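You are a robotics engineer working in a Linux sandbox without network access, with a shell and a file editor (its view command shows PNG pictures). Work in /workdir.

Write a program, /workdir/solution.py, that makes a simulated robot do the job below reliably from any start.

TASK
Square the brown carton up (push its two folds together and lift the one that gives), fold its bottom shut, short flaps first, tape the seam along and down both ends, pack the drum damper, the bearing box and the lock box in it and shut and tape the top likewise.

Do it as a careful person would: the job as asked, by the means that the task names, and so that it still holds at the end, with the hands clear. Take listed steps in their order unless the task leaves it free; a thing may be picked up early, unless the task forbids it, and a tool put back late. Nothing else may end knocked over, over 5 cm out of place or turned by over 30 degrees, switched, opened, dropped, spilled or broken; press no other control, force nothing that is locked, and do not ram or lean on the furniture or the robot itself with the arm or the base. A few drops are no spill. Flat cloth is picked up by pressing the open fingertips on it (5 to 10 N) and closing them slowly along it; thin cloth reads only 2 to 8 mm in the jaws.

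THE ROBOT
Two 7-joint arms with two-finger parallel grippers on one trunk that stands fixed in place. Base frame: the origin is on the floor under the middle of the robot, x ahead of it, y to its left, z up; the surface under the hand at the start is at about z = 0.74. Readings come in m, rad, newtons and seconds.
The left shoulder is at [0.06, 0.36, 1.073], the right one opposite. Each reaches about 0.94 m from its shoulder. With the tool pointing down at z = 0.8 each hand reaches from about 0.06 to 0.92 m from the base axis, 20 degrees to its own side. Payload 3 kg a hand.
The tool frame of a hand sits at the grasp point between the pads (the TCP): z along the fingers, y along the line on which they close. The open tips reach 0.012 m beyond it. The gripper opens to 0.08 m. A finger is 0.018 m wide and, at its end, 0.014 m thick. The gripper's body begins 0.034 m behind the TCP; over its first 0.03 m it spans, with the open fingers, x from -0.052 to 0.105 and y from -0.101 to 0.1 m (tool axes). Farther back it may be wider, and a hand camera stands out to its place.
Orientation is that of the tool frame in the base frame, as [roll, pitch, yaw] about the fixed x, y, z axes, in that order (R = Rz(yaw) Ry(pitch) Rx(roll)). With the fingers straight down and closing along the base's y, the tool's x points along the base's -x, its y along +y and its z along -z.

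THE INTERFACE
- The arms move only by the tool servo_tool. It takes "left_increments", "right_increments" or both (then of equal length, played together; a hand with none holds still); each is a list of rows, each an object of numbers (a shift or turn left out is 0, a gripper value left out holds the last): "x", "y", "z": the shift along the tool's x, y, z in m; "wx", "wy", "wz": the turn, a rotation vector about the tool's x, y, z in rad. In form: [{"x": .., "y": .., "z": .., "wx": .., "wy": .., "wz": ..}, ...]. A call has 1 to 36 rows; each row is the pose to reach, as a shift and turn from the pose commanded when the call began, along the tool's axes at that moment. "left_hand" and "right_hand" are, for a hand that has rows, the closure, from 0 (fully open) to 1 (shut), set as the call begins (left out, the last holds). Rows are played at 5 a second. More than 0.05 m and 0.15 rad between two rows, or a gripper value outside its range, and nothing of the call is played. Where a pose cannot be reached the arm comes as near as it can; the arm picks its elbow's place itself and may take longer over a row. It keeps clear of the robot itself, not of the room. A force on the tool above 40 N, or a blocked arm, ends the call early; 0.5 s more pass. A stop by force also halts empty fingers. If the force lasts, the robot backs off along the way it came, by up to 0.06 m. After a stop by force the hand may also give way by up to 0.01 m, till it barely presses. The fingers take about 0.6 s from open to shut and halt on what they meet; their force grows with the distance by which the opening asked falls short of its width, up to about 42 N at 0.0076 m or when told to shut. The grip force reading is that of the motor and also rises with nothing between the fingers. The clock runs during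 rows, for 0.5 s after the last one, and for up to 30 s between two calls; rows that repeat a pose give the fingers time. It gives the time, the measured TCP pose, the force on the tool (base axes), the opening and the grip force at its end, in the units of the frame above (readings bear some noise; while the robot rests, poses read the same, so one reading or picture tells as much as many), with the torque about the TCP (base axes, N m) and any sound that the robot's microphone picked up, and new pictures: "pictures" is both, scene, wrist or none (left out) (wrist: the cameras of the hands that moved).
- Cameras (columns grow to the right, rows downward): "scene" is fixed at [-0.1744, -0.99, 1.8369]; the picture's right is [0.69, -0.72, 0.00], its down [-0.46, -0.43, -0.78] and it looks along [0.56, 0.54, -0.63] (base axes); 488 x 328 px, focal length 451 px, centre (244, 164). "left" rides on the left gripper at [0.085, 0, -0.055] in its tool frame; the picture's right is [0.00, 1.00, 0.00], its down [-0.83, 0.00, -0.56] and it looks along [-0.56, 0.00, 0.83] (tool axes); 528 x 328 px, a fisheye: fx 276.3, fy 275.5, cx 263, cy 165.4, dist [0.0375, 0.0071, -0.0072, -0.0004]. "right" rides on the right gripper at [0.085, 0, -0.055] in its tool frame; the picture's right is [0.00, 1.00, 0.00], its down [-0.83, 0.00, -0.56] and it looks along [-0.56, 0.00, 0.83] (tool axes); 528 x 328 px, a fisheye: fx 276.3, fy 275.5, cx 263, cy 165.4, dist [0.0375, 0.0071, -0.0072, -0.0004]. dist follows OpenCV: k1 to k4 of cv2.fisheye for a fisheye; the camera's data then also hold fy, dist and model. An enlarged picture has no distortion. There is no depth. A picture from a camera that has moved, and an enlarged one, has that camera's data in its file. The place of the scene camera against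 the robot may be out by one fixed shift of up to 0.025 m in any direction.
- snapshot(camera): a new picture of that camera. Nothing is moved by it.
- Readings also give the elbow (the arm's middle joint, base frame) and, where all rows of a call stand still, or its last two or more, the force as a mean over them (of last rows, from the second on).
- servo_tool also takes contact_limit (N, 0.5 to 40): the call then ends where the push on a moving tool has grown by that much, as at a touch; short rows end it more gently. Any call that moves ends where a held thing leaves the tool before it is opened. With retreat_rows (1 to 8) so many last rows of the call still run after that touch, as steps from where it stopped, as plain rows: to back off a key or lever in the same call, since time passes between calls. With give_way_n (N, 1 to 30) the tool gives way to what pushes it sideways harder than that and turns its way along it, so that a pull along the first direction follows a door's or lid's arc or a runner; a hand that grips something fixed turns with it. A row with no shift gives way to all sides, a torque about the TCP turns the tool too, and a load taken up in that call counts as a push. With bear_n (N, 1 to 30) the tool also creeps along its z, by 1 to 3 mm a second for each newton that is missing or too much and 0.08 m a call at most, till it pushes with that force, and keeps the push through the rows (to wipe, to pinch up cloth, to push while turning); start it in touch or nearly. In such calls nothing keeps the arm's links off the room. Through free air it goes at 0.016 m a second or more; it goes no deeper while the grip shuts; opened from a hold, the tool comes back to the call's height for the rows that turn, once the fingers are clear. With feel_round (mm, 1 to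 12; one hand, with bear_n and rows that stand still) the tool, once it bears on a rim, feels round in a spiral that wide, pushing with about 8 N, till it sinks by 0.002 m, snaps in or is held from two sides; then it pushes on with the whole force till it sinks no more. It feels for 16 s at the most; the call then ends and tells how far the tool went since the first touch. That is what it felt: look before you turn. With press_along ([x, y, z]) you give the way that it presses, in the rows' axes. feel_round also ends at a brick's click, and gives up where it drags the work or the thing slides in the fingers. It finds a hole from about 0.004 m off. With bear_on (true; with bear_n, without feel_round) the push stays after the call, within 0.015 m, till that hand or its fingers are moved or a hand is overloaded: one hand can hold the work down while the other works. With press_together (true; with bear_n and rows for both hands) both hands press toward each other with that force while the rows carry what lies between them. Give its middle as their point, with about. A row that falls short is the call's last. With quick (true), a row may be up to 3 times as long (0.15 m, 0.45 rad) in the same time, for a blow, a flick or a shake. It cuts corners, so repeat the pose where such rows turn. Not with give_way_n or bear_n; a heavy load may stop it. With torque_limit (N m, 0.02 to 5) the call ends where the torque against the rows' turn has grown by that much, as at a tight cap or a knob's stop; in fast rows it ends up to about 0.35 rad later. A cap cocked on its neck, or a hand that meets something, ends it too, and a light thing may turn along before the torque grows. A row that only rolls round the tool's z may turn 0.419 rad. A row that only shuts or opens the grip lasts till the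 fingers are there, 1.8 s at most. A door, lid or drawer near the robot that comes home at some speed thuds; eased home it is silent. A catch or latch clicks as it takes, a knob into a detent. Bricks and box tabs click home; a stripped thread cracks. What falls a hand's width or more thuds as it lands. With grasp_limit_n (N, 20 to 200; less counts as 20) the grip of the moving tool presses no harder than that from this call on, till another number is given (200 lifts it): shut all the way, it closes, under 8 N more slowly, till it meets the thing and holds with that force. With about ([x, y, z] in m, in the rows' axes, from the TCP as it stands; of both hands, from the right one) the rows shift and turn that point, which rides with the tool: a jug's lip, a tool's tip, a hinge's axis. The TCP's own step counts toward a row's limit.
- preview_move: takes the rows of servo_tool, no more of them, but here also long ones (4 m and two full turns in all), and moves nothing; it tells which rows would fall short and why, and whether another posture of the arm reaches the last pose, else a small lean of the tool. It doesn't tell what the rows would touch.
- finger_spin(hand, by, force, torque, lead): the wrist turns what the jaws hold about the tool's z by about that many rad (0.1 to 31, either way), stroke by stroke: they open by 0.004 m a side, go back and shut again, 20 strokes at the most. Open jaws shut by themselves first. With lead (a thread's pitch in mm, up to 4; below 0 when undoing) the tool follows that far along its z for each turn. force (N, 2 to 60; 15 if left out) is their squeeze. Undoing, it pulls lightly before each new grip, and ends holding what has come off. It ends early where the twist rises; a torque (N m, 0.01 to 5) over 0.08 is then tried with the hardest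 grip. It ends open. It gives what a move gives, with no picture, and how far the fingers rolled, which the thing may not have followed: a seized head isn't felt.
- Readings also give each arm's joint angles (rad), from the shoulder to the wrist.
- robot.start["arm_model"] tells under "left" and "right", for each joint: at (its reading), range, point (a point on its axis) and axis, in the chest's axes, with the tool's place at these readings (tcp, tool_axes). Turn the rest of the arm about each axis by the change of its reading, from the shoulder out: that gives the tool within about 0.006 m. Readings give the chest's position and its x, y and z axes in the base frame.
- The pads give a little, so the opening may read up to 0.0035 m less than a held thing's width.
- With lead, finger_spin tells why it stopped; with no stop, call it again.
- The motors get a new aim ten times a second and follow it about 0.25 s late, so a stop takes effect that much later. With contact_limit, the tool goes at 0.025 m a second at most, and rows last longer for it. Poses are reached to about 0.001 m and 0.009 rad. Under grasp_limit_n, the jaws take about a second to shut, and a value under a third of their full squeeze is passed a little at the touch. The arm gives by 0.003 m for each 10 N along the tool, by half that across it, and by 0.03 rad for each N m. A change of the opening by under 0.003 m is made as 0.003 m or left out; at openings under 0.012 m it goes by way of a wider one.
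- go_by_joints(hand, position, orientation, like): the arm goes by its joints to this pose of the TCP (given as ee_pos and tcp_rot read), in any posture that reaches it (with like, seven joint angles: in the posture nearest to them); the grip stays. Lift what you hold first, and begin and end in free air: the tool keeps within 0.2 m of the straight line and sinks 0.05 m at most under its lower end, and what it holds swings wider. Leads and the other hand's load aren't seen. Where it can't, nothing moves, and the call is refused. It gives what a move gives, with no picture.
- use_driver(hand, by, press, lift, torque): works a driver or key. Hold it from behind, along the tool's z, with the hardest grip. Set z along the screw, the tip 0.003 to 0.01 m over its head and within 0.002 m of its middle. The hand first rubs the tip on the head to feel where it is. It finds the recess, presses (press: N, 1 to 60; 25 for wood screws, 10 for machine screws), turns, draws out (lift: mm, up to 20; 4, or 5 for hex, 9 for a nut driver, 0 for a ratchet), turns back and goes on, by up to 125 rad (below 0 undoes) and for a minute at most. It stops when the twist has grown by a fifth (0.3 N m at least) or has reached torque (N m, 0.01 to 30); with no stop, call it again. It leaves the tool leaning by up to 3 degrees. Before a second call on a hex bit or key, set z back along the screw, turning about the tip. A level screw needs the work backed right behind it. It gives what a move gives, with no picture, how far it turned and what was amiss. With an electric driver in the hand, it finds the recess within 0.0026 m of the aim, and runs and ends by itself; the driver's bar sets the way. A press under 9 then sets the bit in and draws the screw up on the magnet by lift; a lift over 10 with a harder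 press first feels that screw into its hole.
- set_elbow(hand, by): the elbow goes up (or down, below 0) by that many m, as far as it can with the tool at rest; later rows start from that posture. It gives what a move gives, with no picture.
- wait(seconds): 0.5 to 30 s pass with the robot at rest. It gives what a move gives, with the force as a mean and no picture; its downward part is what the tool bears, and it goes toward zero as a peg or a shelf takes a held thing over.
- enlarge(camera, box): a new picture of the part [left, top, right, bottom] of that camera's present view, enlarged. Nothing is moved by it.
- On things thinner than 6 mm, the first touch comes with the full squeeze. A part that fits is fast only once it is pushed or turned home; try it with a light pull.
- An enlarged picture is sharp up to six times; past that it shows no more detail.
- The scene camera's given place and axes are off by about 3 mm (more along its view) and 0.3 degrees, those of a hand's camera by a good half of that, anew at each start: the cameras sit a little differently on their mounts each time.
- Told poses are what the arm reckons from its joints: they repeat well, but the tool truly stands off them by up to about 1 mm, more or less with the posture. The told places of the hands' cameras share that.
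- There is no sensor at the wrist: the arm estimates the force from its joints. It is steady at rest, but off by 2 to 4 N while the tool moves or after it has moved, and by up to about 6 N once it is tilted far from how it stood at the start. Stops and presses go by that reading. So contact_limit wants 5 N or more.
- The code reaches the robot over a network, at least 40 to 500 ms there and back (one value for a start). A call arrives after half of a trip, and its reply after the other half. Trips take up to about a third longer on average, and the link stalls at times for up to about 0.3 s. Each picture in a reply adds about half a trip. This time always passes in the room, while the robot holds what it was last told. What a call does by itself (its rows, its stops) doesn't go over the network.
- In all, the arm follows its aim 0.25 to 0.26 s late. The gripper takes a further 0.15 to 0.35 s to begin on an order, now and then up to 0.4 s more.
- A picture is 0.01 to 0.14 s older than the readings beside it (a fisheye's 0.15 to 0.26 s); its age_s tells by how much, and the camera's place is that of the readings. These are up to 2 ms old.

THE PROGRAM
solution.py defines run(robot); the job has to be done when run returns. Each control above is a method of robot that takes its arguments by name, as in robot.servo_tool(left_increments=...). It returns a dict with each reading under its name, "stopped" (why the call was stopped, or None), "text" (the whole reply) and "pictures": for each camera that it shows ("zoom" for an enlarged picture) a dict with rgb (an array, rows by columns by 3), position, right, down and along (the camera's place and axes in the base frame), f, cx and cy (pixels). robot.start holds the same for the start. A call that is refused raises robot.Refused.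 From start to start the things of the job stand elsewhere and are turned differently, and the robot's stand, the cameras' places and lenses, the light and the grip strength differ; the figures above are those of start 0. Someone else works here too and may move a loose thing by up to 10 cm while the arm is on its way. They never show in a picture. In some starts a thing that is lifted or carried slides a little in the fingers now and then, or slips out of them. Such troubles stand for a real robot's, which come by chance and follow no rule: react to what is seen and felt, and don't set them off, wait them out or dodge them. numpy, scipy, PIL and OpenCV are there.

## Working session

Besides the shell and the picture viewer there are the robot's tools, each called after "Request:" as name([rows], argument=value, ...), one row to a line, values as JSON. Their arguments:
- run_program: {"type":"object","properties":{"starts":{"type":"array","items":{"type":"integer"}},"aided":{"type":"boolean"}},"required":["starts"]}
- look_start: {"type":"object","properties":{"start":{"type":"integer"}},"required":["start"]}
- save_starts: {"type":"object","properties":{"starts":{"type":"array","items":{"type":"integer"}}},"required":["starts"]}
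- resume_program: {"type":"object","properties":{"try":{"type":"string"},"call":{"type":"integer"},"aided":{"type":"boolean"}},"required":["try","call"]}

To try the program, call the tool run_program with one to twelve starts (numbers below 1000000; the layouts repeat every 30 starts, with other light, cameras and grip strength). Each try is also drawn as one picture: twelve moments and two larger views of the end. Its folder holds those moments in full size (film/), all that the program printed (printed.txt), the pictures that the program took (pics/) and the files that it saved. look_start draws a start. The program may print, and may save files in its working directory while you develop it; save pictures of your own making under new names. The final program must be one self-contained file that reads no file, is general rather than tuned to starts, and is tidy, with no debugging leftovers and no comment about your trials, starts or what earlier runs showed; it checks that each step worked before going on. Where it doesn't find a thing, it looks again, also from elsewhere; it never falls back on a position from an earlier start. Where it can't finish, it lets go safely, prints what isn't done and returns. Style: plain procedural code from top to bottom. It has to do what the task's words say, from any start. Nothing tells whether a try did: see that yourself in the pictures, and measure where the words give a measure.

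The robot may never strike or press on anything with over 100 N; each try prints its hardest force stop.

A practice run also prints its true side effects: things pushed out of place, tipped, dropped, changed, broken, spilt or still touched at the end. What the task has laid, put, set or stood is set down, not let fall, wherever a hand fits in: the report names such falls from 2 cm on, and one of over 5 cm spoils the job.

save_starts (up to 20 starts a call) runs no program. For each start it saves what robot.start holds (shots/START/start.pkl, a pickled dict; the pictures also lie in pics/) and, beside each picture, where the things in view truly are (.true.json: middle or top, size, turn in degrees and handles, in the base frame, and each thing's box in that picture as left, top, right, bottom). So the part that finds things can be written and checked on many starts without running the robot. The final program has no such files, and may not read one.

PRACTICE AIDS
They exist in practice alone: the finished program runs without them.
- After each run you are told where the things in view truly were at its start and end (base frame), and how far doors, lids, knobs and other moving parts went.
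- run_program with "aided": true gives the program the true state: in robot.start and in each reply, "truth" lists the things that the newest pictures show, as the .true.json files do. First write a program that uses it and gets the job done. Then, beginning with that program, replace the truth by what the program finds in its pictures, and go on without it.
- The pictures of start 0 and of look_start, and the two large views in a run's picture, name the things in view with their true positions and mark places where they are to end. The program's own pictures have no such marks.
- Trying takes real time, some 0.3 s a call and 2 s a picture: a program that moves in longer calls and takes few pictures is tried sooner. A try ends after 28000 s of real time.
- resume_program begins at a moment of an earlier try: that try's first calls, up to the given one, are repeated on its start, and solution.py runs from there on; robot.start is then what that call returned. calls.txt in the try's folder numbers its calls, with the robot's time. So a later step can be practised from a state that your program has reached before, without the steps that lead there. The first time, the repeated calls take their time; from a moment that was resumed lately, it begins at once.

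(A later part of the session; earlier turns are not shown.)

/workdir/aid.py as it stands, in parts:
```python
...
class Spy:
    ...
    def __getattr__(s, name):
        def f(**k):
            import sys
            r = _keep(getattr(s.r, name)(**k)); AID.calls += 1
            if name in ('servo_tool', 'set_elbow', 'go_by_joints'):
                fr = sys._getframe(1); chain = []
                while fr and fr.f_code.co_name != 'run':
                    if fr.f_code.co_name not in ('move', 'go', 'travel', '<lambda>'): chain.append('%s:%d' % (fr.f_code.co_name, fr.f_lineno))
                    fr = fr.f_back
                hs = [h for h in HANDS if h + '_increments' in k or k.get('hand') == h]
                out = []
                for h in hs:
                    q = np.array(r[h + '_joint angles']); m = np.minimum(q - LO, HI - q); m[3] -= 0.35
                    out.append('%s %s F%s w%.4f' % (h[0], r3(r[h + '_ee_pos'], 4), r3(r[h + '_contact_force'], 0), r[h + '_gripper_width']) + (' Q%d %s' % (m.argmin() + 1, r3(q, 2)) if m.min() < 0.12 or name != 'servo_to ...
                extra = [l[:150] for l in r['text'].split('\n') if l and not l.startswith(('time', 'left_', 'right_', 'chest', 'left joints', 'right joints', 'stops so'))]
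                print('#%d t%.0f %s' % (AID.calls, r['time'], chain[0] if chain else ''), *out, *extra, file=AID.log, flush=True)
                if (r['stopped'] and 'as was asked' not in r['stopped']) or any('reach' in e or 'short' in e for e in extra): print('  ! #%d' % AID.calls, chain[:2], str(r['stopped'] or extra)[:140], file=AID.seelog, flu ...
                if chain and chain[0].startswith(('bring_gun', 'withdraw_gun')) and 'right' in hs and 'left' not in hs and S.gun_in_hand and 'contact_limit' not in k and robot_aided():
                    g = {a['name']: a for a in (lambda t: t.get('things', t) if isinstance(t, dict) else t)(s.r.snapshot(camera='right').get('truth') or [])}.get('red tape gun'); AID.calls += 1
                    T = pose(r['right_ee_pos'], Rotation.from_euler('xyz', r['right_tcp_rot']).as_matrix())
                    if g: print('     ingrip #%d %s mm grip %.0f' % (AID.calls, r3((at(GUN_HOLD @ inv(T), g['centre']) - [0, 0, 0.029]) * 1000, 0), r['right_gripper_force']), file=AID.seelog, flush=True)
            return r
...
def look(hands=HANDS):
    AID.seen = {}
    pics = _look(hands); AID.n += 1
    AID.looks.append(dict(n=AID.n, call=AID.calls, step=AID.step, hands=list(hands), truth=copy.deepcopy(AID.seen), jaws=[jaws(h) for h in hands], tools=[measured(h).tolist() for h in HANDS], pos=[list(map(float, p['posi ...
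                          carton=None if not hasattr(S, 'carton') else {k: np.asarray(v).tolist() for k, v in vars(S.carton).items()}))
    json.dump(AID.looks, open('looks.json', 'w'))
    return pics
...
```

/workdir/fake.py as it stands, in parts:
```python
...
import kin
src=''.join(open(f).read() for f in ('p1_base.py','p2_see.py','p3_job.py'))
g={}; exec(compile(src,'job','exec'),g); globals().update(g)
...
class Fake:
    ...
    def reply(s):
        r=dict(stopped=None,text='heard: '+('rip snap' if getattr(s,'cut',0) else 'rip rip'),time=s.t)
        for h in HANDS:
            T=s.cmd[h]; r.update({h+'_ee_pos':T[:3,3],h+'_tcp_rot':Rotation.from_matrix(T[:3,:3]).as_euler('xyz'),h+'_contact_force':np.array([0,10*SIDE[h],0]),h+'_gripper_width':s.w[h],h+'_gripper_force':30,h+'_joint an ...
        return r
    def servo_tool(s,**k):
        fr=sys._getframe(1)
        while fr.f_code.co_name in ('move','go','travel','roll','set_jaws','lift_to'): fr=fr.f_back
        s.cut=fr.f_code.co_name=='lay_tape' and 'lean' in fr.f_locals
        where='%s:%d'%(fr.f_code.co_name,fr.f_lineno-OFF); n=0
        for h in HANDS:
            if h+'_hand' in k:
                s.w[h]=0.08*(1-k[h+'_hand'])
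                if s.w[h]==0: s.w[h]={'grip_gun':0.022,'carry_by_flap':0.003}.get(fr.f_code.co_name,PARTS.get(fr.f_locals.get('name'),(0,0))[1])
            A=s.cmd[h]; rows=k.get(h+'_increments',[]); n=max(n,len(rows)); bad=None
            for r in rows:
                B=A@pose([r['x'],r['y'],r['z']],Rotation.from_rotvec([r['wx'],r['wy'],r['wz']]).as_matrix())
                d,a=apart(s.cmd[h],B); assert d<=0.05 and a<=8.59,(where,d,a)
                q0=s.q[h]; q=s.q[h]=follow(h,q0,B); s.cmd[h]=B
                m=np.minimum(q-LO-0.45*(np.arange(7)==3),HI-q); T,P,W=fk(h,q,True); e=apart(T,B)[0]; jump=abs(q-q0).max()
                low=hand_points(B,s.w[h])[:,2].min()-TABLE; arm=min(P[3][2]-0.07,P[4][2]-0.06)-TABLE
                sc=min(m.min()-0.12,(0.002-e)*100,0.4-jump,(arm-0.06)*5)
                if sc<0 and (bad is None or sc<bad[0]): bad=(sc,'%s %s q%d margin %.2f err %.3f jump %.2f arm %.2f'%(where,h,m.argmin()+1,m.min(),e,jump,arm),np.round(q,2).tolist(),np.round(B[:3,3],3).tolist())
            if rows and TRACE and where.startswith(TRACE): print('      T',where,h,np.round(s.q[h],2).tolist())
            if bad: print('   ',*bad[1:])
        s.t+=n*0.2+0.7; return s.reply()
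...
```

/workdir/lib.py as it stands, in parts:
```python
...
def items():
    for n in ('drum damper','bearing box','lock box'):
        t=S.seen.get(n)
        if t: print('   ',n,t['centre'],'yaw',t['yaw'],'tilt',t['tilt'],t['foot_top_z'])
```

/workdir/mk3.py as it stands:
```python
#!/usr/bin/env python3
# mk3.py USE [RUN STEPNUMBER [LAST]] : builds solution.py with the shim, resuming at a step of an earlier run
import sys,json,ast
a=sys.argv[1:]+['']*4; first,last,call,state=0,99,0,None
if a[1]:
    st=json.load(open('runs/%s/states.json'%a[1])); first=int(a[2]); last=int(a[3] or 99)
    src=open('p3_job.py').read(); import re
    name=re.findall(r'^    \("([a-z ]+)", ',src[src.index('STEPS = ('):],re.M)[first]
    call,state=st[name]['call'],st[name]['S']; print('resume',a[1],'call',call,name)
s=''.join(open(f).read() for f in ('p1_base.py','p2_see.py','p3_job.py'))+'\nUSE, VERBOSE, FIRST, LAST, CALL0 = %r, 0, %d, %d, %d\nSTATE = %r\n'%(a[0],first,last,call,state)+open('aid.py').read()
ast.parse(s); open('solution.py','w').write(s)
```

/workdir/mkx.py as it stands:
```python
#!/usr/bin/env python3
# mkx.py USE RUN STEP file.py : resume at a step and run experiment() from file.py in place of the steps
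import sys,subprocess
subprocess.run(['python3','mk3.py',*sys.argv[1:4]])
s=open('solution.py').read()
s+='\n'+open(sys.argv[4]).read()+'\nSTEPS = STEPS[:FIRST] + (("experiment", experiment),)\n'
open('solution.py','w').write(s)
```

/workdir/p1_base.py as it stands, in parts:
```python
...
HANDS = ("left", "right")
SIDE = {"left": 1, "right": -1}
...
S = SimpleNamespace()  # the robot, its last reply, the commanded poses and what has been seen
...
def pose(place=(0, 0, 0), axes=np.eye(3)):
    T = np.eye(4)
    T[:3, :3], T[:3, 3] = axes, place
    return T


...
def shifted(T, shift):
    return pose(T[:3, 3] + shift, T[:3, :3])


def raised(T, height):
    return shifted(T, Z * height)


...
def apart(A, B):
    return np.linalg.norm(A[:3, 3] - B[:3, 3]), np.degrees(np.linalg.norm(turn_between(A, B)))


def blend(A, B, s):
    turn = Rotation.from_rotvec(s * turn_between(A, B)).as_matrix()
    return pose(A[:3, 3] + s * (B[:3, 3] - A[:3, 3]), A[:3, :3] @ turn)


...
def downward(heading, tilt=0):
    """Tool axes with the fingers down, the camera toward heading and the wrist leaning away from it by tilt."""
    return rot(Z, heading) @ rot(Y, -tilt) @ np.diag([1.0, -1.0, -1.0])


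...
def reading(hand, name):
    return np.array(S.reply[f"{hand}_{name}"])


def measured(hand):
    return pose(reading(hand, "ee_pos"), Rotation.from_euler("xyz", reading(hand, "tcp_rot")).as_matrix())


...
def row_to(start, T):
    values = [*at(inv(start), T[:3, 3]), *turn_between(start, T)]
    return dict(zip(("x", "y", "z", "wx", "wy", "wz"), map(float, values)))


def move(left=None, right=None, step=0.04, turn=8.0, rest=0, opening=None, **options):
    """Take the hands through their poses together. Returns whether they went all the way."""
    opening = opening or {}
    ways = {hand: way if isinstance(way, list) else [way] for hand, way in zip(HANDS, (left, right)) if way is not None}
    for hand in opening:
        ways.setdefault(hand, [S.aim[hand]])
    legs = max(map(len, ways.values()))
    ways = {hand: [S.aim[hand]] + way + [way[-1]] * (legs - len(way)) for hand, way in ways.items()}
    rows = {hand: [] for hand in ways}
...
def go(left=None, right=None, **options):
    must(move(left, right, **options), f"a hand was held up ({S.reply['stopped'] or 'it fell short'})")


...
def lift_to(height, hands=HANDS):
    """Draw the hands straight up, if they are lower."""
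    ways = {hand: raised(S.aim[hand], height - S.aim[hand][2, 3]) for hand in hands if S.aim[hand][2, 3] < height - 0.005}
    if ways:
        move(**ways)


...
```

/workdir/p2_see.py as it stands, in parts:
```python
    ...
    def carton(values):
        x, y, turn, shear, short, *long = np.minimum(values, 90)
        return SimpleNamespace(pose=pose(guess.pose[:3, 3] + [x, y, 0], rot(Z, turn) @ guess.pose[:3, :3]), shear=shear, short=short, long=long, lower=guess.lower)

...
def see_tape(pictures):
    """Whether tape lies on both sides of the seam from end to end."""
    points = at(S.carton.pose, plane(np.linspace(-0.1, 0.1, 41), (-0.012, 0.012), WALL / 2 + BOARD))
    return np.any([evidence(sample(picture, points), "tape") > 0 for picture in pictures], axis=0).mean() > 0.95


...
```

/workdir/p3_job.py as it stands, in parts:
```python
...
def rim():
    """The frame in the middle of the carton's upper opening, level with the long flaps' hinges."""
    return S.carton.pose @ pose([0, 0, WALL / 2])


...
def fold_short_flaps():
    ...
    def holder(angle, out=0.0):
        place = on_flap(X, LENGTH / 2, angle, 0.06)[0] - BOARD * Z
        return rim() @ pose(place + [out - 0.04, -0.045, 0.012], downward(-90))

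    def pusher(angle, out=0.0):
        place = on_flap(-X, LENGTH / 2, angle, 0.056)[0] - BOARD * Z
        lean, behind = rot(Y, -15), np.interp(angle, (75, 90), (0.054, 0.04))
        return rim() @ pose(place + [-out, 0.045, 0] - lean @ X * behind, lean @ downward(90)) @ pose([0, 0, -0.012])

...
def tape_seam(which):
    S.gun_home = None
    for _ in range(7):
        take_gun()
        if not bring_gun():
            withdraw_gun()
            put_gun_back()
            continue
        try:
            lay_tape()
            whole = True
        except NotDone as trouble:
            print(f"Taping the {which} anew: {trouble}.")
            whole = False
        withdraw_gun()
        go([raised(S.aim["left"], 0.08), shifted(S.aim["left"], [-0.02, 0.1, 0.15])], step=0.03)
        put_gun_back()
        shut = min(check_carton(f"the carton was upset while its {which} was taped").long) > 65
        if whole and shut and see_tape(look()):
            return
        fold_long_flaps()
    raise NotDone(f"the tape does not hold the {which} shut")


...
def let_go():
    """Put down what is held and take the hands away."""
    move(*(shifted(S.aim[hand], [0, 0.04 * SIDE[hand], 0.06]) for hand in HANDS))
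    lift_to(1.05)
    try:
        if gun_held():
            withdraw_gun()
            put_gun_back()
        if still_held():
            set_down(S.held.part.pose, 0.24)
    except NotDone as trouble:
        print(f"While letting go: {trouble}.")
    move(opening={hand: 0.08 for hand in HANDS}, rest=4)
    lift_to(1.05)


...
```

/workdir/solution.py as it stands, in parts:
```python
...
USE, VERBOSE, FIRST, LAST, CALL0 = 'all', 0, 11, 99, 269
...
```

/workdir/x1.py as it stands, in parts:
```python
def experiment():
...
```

```bash
cd /workdir && python3 - <<'E'
s=open('p1_base.py').read()
a=s.index('def move('); b=s.index('def go(')
s=s[:a]+'''def rows_through(ways, step, turn):
    """Poses at most step and turn apart that take each hand through its way, all hands in time with each other."""
    legs = max(map(len, ways.values()))
    ways = {hand: [S.aim[hand]] + way + [way[-1]] * (legs - len(way)) for hand, way in ways.items()}
    rows = []
    for i in range(legs):
        count = max(1, int(np.ceil(max(np.max(np.divide(apart(way[i], way[i + 1]), (step, turn))) for way in ways.values()))))
        rows += [{hand: blend(way[i], way[i + 1], (k + 1) / count) for hand, way in ways.items()} for k in range(count)]
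    return rows


def play(rows, options):
    """Play the rows in one call. Returns whether all hands got to the last one."""
    increments = {f"{hand}_increments": [row_to(S.aim[hand], row[hand]) for row in rows] for hand in rows[0]}
    S.reply = S.robot.servo_tool(**increments, **options)
    S.sounds += re.findall(r"\\b(?:rip|snap)\\b", S.reply["text"])
    arrived = not S.reply["stopped"]
    for hand, T in rows[-1].items():
        distance, angle = apart(T, measured(hand))
        short = distance > 0.005 + 0.0006 * np.linalg.norm(reading(hand, "contact_force")) or angle > 5
        S.aim[hand] = measured(hand) if S.reply["stopped"] or short else T
        arrived = arrived and not short
    return arrived


def move(left=None, right=None, step=0.04, turn=8.0, rest=0, opening=None, **options):
    """Take the hands through their poses together. Returns whether they went all the way.

    A single row at which the arms would come too near each other is left out.
    """
    ways = {hand: way if isinstance(way, list) else [way] for hand, way in zip(HANDS, (left, right)) if way is not None}
    for hand, width in (opening or {}).items():
        ways.setdefault(hand, [S.aim[hand]])
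        options[f"{hand}_hand"] = float(np.clip(1 - width / 0.08, 0, 1))
    rows, left_out, S.sounds = rows_through(ways, step, turn), 0, []
    rows += rows[-1:] * rest
    while rows:
        if play(rows[:36], options):
            rows = rows[36:]
            continue
        near = re.search(r"row (\\d+): the arm would meet", S.reply["text"])
        if not near or left_out == 3:
            return False
        rows, left_out = rows[int(near[1]):] or rows[-1:], left_out + 1
        rows = rows_through({hand: [row[hand] for row in rows] for hand in ways}, 0.045, 8.2)
    return True


'''+s[b:]
open('p1_base.py','w').write(s)
s=open('p3_job.py').read()
s=s.replace('''        return rim() @ pose(place + [out - 0.04, -0.045, 0.012], downward(-90))
''','''        return rim() @ pose(place + [out - 0.04, -0.045, 0], downward(-90, -6)) @ pose([0, 0, -0.012])
''')
s=s.replace("lean @ downward(90)) @ pose([0, 0, -0.012])","lean @ downward(90, -5)) @ pose([0, 0, -0.012])")
s=s.replace('''        if whole and shut and see_tape(look()):
            return
''','''        if whole and shut and see_tape(look()):
            S.carton.short, S.carton.long = 90, [90, 90]
            return
''')
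s=s.replace('''    move(*(shifted(S.aim[hand], [0, 0.04 * SIDE[hand], 0.06]) for hand in HANDS))
    lift_to(1.05)
''','''    move(*(raised(S.aim[hand] @ pose([0, 0, -0.04]), 0.03) for hand in HANDS))
    lift_to(1.05)
''')
open('p3_job.py','w').write(s)
s=open('aid.py').read()
s=s.replace("('move', 'go', 'travel', '<lambda>')","('move', 'play', 'go', 'travel', '<lambda>')")
open('aid.py','w').write(s)
s=open('fake.py').read()
s=s.replace("('move','go','travel'","('move','play','go','travel'")
open('fake.py','w').write(s)
E
python3 fake.py 0 && python3 mk3.py all && cat > brief.sh <<'E'
#!/bin/bash
# brief.sh RUN : the notable lines of a run's logs
for d in runs/$1_start*; do echo "--- $d"; grep -E "  ! |None \| None|False|\| None" $d/seen.txt | cut -c1-${2:-190}; grep ingrip $d/seen.txt | awk -F'[][]' '{split($2,a,","); if (a[1]>6||a[1]<-6) print}' ; cat $d/printed.txt; done
E
chmod +x brief.sh
```

```text
start 0
   staged [([0.73, 0.31], 0), ([0.73, 0.22], 0), ([0.86, 0.17], 8)]
    quarter_turn:351 left q7 margin 0.08 err 0.000 jump 0.09 arm 0.21 [-0.13, 0.74, 0.6, 1.89, 1.98, 0.32, -3.57] [0.658, 0.063, 0.831]
    quarter_turn:352 left q7 margin 0.06 err 0.000 jump 0.01 arm 0.21 [-0.08, 0.77, 0.6, 1.84, 2.02, 0.29, -3.59] [0.658, 0.038, 0.831]
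    quarter_turn:353 left q7 margin 0.09 err 0.000 jump 0.03 arm 0.22 [-0.09, 0.74, 0.62, 1.86, 2.01, 0.28, -3.56] [0.658, 0.038, 0.843]
The carton is packed and taped at the bottom and the top.
   time 614
```

Request:
run_program(starts=[14,15,16,17], aided=true)

```text
start 14: the program ran to its end; ended at 666 s after 321 calls; force stops 0; side effects: drum damper was let fall 2 cm into its place; bearing box was let fall 4 cm into its place; picture: runs/054_start14/film.png
truly, at the start (base frame, m): brown carton middle [0.676, -0.137, 0.742], turned -78.0 degrees; drum damper middle [0.716, 0.013, 0.753], turned -2.0 degrees; brown carton inside top [0.633, -0.146, 0.818], turned -78.0 degrees; bearing box middle [0.657, 0.199, 0.752], turned -57.0 degrees; lock box middle [0.818, 0.191, 0.759], turned -10.0 degrees; brown carton back bottom flap middle [0.621, -0.302, 0.751], turned to 0.0 degrees (shut 90.0, open 0.0); brown carton front bottom flap middle [0.589, -0.155, 0.742], turned to 0.0 degrees (shut 90.0, open 0.0); brown carton left bottom flap middle [0.587, -0.125, 0.748], turned to 0.0 degrees (shut 90.0, open 0.0); brown carton back wall middle [0.708, -0.283, 0.751], turned to 178.0 degrees (shut 90.0, open 0.0); brown carton left wall middle [0.67, -0.107, 0.748], turned to 2.0 degrees (shut 90.0, open 0.0); brown carton left top flap middle [0.753, -0.089, 0.748], turned to 0.0 degrees (shut 90.0, open 0.0); brown carton back top flap middle [0.795, -0.264, 0.751], turned to 0.0 degrees (shut 90.0, open 0.0); brown carton front top flap middle [0.763, -0.118, 0.742], turned to 0.0 degrees (shut 90.0, open 0.0)
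truly, at the end (base frame, m): brown carton middle [0.657, -0.006, 0.792], turned 0.0 degrees; brown carton back top flap middle [0.66, -0.122, 0.843], turned to 89.9 degrees (shut 90.0, open 0.0); brown carton front top flap middle [0.656, -0.044, 0.843], turned to 90.2 degrees (shut 90.0, open 0.0); brown carton left top flap middle [0.59, -0.082, 0.839], turned to 89.9 degrees (shut 90.0, open 0.0); brown carton back wall middle [0.66, -0.16, 0.792], turned to 91.6 degrees (shut 90.0, open 0.0); brown carton right top flap middle [0.727, -0.084, 0.839], turned to 89.9 degrees (shut 90.0, open 0.0); brown carton left wall middle [0.552, -0.083, 0.792], turned to 88.4 degrees (shut 90.0, open 0.0); brown carton right wall middle [0.765, -0.083, 0.792], turned to 88.4 degrees (shut 90.0, open 0.0)
truly, parts that move: brown carton back bottom flap turns from 90 (shut) to 0 (open) degrees: 0 at the start, -0.2 to 90.3 on the way, 90 at the end; brown carton front bottom flap turns from 90 (shut) to 0 (open) degrees: 0 at the start, 0 to 90.3 on the way, 90 at the end; brown carton left bottom flap turns from 90 (shut) to 0 (open) degrees: 0 at the start, 0 to 118.3 on the way, 89.7 at the end; brown carton back wall turns from 90 (shut) to 0 (open) degrees: 178 at the start, 45 to 178 on the way, 91.6 at the end; brown carton left wall turns from 90 (shut) to 0 (open) degrees: 2 at the start, 2 to 135 on the way, 88.4 at the end; brown carton left top flap turns from 90 (shut) to 0 (open) degrees: 0 at the start, 0 to 90 on the way, 89.9 at the end; brown carton back top flap turns from 90 (shut) to 0 (open) degrees: 0 at the start, -134.7 to 90.1 on the way, 89.9 at the end; brown carton front top flap turns from 90 (shut) to 0 (open) degrees: 0 at the start, -126.6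 to 90.3 on the way, 90.2 at the end
The carton is packed and taped at the bottom and the top.

start 15: the program ran to its end; ended at 668 s after 331 calls; force stops 0; side effects: drum damper was let fall 3 cm into its place; bearing box was let fall 3 cm into its place; picture: runs/054_start15/film.png
truly, at the start (base frame, m): drum damper middle [0.674, 0.04, 0.753], turned 9.0 degrees; brown carton inside top [0.731, -0.138, 0.818], turned -126.0 degrees; bearing box middle [0.613, 0.206, 0.752], turned -109.0 degrees; lock box middle [0.718, 0.206, 0.759], turned 1.0 degrees; brown carton back bottom flap middle [0.607, -0.233, 0.751], turned to 0.0 degrees (shut 90.0, open 0.0); brown carton back wall middle [0.679, -0.285, 0.751], turned to 178.0 degrees (shut 90.0, open 0.0); brown carton right bottom flap middle [0.592, -0.259, 0.744], turned to -0.0 degrees (shut 90.0, open 0.0); brown carton right wall middle [0.661, -0.31, 0.744], turned to 2.0 degrees (shut 90.0, open 0.0); brown carton back top flap middle [0.75, -0.338, 0.751], turned to 0.0 degrees (shut 90.0, open 0.0); brown carton front bottom flap middle [0.695, -0.112, 0.742], turned to 0.0 degrees (shut 90.0, open 0.0); brown carton right top flap middle [0.729, -0.36, 0.744], turned to -0.0 degrees (shut 90.0, open 0.0); brown carton left bottom flap middle [0.716, -0.09, 0.748], turned to 0.0 degrees (shut 90.0, open 0.0); brown carton left wall middle [0.785, -0.14, 0.748], turned to 2.0 degrees (shut 90.0, open 0.0); brown carton front top flap middle [0.839, -0.217, 0.742], turned to 0.0 degrees (shut 90.0, open 0.0); brown carton left top flap middle [0.853, -0.19, 0.748], turned to 0.0 degrees (shut 90.0, open 0.0); red tape gun middle [0.773, -0.576, 0.769], turned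 17.0 degrees
truly, at the end (base frame, m): brown carton middle [0.66, -0.006, 0.792], turned -3.0 degrees; brown carton back top flap middle [0.657, -0.121, 0.843], turned to 90.0 degrees (shut 90.0, open 0.0); brown carton front top flap middle [0.658, -0.044, 0.843], turned to 90.2 degrees (shut 90.0, open 0.0); brown carton left top flap middle [0.589, -0.079, 0.839], turned to 89.9 degrees (shut 90.0, open 0.0); brown carton back wall middle [0.655, -0.159, 0.792], turned to 91.0 degrees (shut 90.0, open 0.0); brown carton right top flap middle [0.726, -0.086, 0.839], turned to 89.9 degrees (shut 90.0, open 0.0); brown carton left wall middle [0.551, -0.077, 0.792], turned to 89.0 degrees (shut 90.0, open 0.0); brown carton right wall middle [0.764, -0.087, 0.792], turned to 89.0 degrees (shut 90.0, open 0.0)
truly, parts that move: brown carton back bottom flap turns from 90 (shut) to 0 (open) degrees: 0 at the start, 0 to 90.3 on the way, 90 at the end; brown carton back wall turns from 90 (shut) to 0 (open) degrees: 178 at the start, 46.1 to 178 on the way, 91 at the end; brown carton right bottom flap turns from 90 (shut) to 0 (open) degrees: -0 at the start, -0 to 119.1 on the way, 89.7 at the end; brown carton right wall turns from 90 (shut) to 0 (open) degrees: 2 at the start, 2 to 133.9 on the way, 89 at the end; brown carton back top flap turns from 90 (shut) to 0 (open) degrees: 0 at the start, -128.9 to 90.3 on the way, 90 at the end; brown carton front bottom flap turns from 90 (shut) to 0 (open) degrees: 0 at the start, 0 to 90.3 on the way, 90 at the end; brown carton right top flap turns from 90 (shut) to 0 (open) degrees: -0 at the start, -0 to 90 on the way, 89.9 at the end; brown carton left bottom flap turns from 90 (shut) to 0 (open) degrees: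 0 at the start, 0 to 119.4 on the way, 89.7 at the end
The carton is packed and taped at the bottom and the top.

start 16: the program ran to its end; ended at 692 s after 348 calls; force stops 0; side effects: drum damper was let fall 2 cm into its place; bearing box was let fall 4 cm into its place; lock box was let fall 2 cm into its place; picture: runs/054_start16/film.png
truly, at the start (base frame, m): brown carton middle [0.654, -0.086, 0.742], turned -76.0 degrees; drum damper middle [0.75, 0.08, 0.753], turned 11.0 degrees; brown carton inside top [0.61, -0.097, 0.818], turned -76.0 degrees; bearing box middle [0.649, 0.2, 0.752], turned -95.0 degrees; lock box middle [0.752, 0.232, 0.759], turned -30.0 degrees; brown carton back bottom flap middle [0.603, -0.253, 0.751], turned to 0.0 degrees (shut 90.0, open 0.0); brown carton right bottom flap middle [0.615, -0.281, 0.744], turned to -0.0 degrees (shut 90.0, open 0.0); brown carton back wall middle [0.69, -0.231, 0.751], turned to 178.0 degrees (shut 90.0, open 0.0); brown carton front bottom flap middle [0.567, -0.107, 0.742], turned to 0.0 degrees (shut 90.0, open 0.0); brown carton left bottom flap middle [0.564, -0.077, 0.748], turned to 0.0 degrees (shut 90.0, open 0.0); brown carton back top flap middle [0.776, -0.21, 0.751], turned to 0.0 degrees (shut 90.0, open 0.0); brown carton left wall middle [0.646, -0.057, 0.748], turned to 2.0 degrees (shut 90.0, open 0.0); brown carton front top flap middle [0.74, -0.064, 0.742], turned to 0.0 degrees (shut 90.0, open 0.0); brown carton left top flap middle [0.729, -0.036, 0.748], turned to 0.0 degrees (shut 90.0, open 0.0)
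truly, at the end (base frame, m): brown carton middle [0.665, -0.005, 0.792], turned -3.0 degrees; brown carton back top flap middle [0.665, -0.121, 0.843], turned to 90.1 degrees (shut 90.0, open 0.0); brown carton front top flap middle [0.663, -0.043, 0.843], turned to 90.2 degrees (shut 90.0, open 0.0); brown carton left top flap middle [0.595, -0.078, 0.839], turned to 89.9 degrees (shut 90.0, open 0.0); brown carton back wall middle [0.663, -0.159, 0.792], turned to 92.2 degrees (shut 90.0, open 0.0); brown carton right top flap middle [0.733, -0.087, 0.839], turned to 89.9 degrees (shut 90.0, open 0.0); brown carton left wall middle [0.557, -0.077, 0.792], turned to 87.8 degrees (shut 90.0, open 0.0); brown carton right wall middle [0.771, -0.087, 0.792], turned to 87.8 degrees (shut 90.0, open 0.0)
truly, parts that move: brown carton back bottom flap turns from 90 (shut) to 0 (open) degrees: 0 at the start, -0.6 to 90.1 on the way, 90 at the end; brown carton right bottom flap turns from 90 (shut) to 0 (open) degrees: -0 at the start, -0 to 117.4 on the way, 89.7 at the end; brown carton back wall turns from 90 (shut) to 0 (open) degrees: 178 at the start, 45 to 178 on the way, 92.2 at the end; brown carton front bottom flap turns from 90 (shut) to 0 (open) degrees: 0 at the start, 0 to 90.3 on the way, 90 at the end; brown carton left bottom flap turns from 90 (shut) to 0 (open) degrees: 0 at the start, 0 to 118.6 on the way, 89.7 at the end; brown carton back top flap turns from 90 (shut) to 0 (open) degrees: 0 at the start, -130.2 to 90.3 on the way, 90.1 at the end; brown carton left wall turns from 90 (shut) to 0 (open) degrees: 2 at the start, 2 to 135 on the way, 87.8 at the end; brown carton front top flap turns from 90 (shut) to 0 (open) degrees: 0 at the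 start, -131.2 to 90.3 on the way, 90.2 at the end
The carton is packed and taped at the bottom and the top.

start 17: the program ran to its end; ended at 663 s after 343 calls; force stops 0; side effects: drum damper was let fall 3 cm into its place; bearing box was let fall 2 cm into its place; picture: runs/054_start17/film.png
truly, at the start (base frame, m): brown carton middle [0.719, -0.174, 0.742], turned -78.0 degrees; drum damper middle [0.754, 0.09, 0.753], turned 17.0 degrees; brown carton inside top [0.675, -0.184, 0.818], turned -78.0 degrees; bearing box middle [0.707, 0.2, 0.752], turned -97.0 degrees; lock box middle [0.886, 0.179, 0.759], turned -8.0 degrees; brown carton left bottom flap middle [0.629, -0.163, 0.748], turned to 0.0 degrees (shut 90.0, open 0.0); brown carton front bottom flap middle [0.632, -0.193, 0.742], turned to 0.0 degrees (shut 90.0, open 0.0); brown carton back bottom flap middle [0.664, -0.34, 0.751], turned to 0.0 degrees (shut 90.0, open 0.0); brown carton left wall middle [0.712, -0.145, 0.748], turned to 2.0 degrees (shut 90.0, open 0.0); brown carton back wall middle [0.751, -0.321, 0.751], turned to 178.0 degrees (shut 90.0, open 0.0); brown carton left top flap middle [0.795, -0.127, 0.748], turned to 0.0 degrees (shut 90.0, open 0.0); brown carton front top flap middle [0.806, -0.155, 0.742], turned to 0.0 degrees (shut 90.0, open 0.0)
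truly, at the end (base frame, m): brown carton middle [0.66, -0.004, 0.792], turned -3.0 degrees; brown carton back top flap middle [0.658, -0.12, 0.843], turned to 90.1 degrees (shut 90.0, open 0.0); brown carton front top flap middle [0.658, -0.042, 0.843], turned to 90.2 degrees (shut 90.0, open 0.0); brown carton left top flap middle [0.59, -0.076, 0.839], turned to 89.9 degrees (shut 90.0, open 0.0); brown carton back wall middle [0.656, -0.158, 0.792], turned to 91.8 degrees (shut 90.0, open 0.0); brown carton right top flap middle [0.727, -0.086, 0.839], turned to 89.9 degrees (shut 90.0, open 0.0); brown carton left wall middle [0.551, -0.075, 0.792], turned to 88.2 degrees (shut 90.0, open 0.0); brown carton right wall middle [0.765, -0.087, 0.792], turned to 88.2 degrees (shut 90.0, open 0.0); red tape gun middle [0.737, -0.537, 0.769], turned 3.0 degrees
truly, parts that move: brown carton left bottom flap turns from 90 (shut) to 0 (open) degrees: 0 at the start, 0 to 117.4 on the way, 89.7 at the end; brown carton front bottom flap turns from 90 (shut) to 0 (open) degrees: 0 at the start, 0 to 90.3 on the way, 90 at the end; brown carton back bottom flap turns from 90 (shut) to 0 (open) degrees: 0 at the start, -0.2 to 90.3 on the way, 90 at the end; brown carton left wall turns from 90 (shut) to 0 (open) degrees: 2 at the start, 2 to 135 on the way, 88.2 at the end; brown carton back wall turns from 90 (shut) to 0 (open) degrees: 178 at the start, 45 to 178 on the way, 91.8 at the end; brown carton left top flap turns from 90 (shut) to 0 (open) degrees: 0 at the start, 0 to 90 on the way, 89.9 at the end; brown carton front top flap turns from 90 (shut) to 0 (open) degrees: 0 at the start, -129.3 to 90.3 on the way, 90.2 at the end; brown carton back top flap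 turns from 90 (shut) to 0 (open) degrees: 0 at the start, -132.1 to 90.3 on the way, 90.1 at the end
The carton is packed and taped at the bottom and the top.
```

```bash
cd /workdir; ./brief.sh 054; for s in 14 15 16 17; do echo; grep -E "lower_into" -A1 runs/054_start$s/moves.txt | grep -E "lower_into" | cut -c1-150; grep inside runs/054_start$s/seen.txt; done
```

```text
--- runs/054_start14
  ! #18 ['find_flat_carton:746', 'slide_flat_carton:770'] ['left hand out of reach, approached as far as the arm can: row 3 (row 3: joint 5, 6 at its end (1 is at the shoulder); short by 0.0
The carton is packed and taped at the bottom and the top.
--- runs/054_start15
The carton is packed and taped at the bottom and the top.
--- runs/054_start16
The carton is packed and taped at the bottom and the top.
--- runs/054_start17
The carton is packed and taped at the bottom and the top.

#198 t403 lower_into_carton:1057 l [0.6143, -0.1094, 0.8733] F[-0.0, 2.0, -1.0] w0.0251
#199 t406 lower_into_carton:1059 l [0.6149, -0.11, 0.8145] F[-2.0, -0.0, 3.0] w0.0251
#216 t440 lower_into_carton:1057 l [0.7096, -0.069, 0.8738] F[-1.0, -0.0, -2.0] w0.0559
#217 t443 lower_into_carton:1059 l [0.7096, -0.0692, 0.8146] F[-2.0, 2.0, 4.0] w0.0559
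#234 t475 lower_into_carton:1057 l [0.598, -0.0661, 0.8724] F[-1.0, -0.0, -1.0] w0.0488
#235 t478 lower_into_carton:1059 l [0.5986, -0.066, 0.8143] F[0.0, 2.0, 3.0] w0.0488
   inside #208 drum damper True ([0.004, -0.034, -0.082], -8.0, 0) seen True
   inside #226 bearing box True ([0.061, 0.012, -0.084], -89.0, 0) seen True
   inside #244 lock box True ([-0.037, 0.018, -0.077], 2.0, 0) seen True

#207 t412 lower_into_carton:1057 l [0.613, -0.1062, 0.8712] F[2.0, 2.0, 0.0] w0.0251
#208 t416 lower_into_carton:1059 l [0.6131, -0.1067, 0.8138] F[-1.0, 1.0, 6.0] w0.0251
#225 t449 lower_into_carton:1057 l [0.709, -0.0691, 0.8719] F[-1.0, -0.0, -2.0] w0.0557
#226 t450 lower_into_carton:1057 l [0.7088, -0.0693, 0.8718] F[-0.0, -1.0, -2.0] w0.0557
#227 t453 lower_into_carton:1059 l [0.7088, -0.0697, 0.8151] F[-2.0, 2.0, 6.0] w0.0557
#244 t482 lower_into_carton:1057 l [0.5972, -0.0623, 0.8717] F[0.0, 0.0, 0.0] w0.0489
#245 t485 lower_into_carton:1059 l [0.5985, -0.0615, 0.8135] F[1.0, 2.0, 5.0] w0.0489
   inside #217 drum damper True ([0.006, -0.036, -0.082], -12.0, 0) seen True
   inside #236 bearing box True ([0.044, 0.018, -0.084], 6.0, 0) seen True
   inside #254 lock box True ([-0.035, 0.017, -0.077], -3.0, 0) seen True

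#221 t436 lower_into_carton:1057 l [0.6171, -0.1061, 0.8722] F[-0.0, -1.0, 0.0] w0.0252
#222 t439 lower_into_carton:1059 l [0.6178, -0.1068, 0.8139] F[-0.0, -1.0, 3.0] w0.0252
#239 t468 lower_into_carton:1057 l [0.7139, -0.0706, 0.873] F[0.0, -1.0, -1.0] w0.0557
#240 t472 lower_into_carton:1059 l [0.7144, -0.0701, 0.8156] F[-2.0, 2.0, 4.0] w0.0557
#257 t501 lower_into_carton:1057 l [0.6021, -0.0628, 0.8728] F[-0.0, -0.0, -1.0] w0.0487
#258 t504 lower_into_carton:1059 l [0.6032, -0.0623, 0.8146] F[-1.0, 1.0, 5.0] w0.0487
   inside #231 drum damper True ([0.004, -0.035, -0.082], -10.0, 0) seen True
   inside #249 bearing box True ([0.061, 0.012, -0.084], 178.0, 0) seen True
   inside #267 lock box True ([-0.037, 0.019, -0.077], -179.0, 0) seen True

#195 t374 lower_into_carton:1057 l [0.6125, -0.1079, 0.8718] F[-0.0, 1.0, 0.0] w0.0252
#196 t377 lower_into_carton:1059 l [0.6125, -0.1087, 0.8136] F[-1.0, 0.0, 3.0] w0.0252
#239 t453 lower_into_carton:1057 l [0.7089, -0.0714, 0.8723] F[-1.0, 1.0, 0.0] w0.0559
#240 t454 lower_into_carton:1057 l [0.7088, -0.0712, 0.8727] F[-2.0, 1.0, -0.0] w0.0559
#241 t457 lower_into_carton:1059 l [0.7093, -0.0709, 0.8144] F[-2.0, 0.0, 4.0] w0.0559
#258 t487 lower_into_carton:1057 l [0.5987, -0.0627, 0.8722] F[-0.0, 1.0, 1.0] w0.0486
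#259 t490 lower_into_carton:1059 l [0.5996, -0.0631, 0.8134] F[1.0, 3.0, 5.0] w0.0486
   inside #205 drum damper True ([0.007, -0.038, -0.082], -9.0, 0) seen True
   inside #250 bearing box True ([0.062, 0.013, -0.084], 88.0, 0) seen True
   inside #268 lock box True ([-0.034, 0.018, -0.077], 0.0, 0) seen True
```

View /workdir/runs/054_start16/film.png

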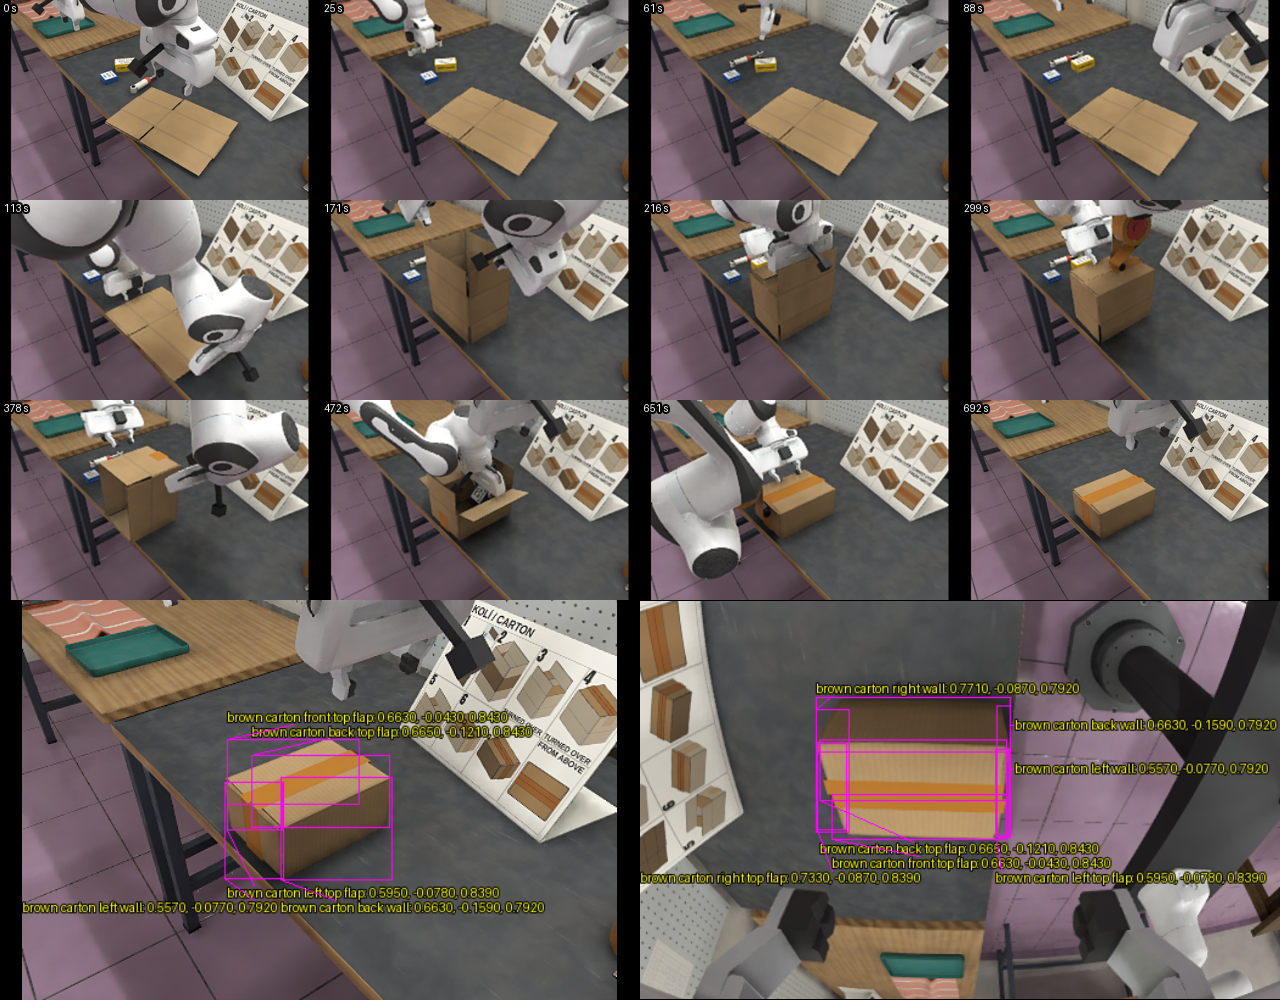

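```bash
cd /workdir; grep -l "" runs/*/printed.txt | wc -l
```

```text
73
```

```bash
cd /workdir && cat p1_base.py p2_see.py p3_job.py > final_v1.py
```

```text
(no output)
```

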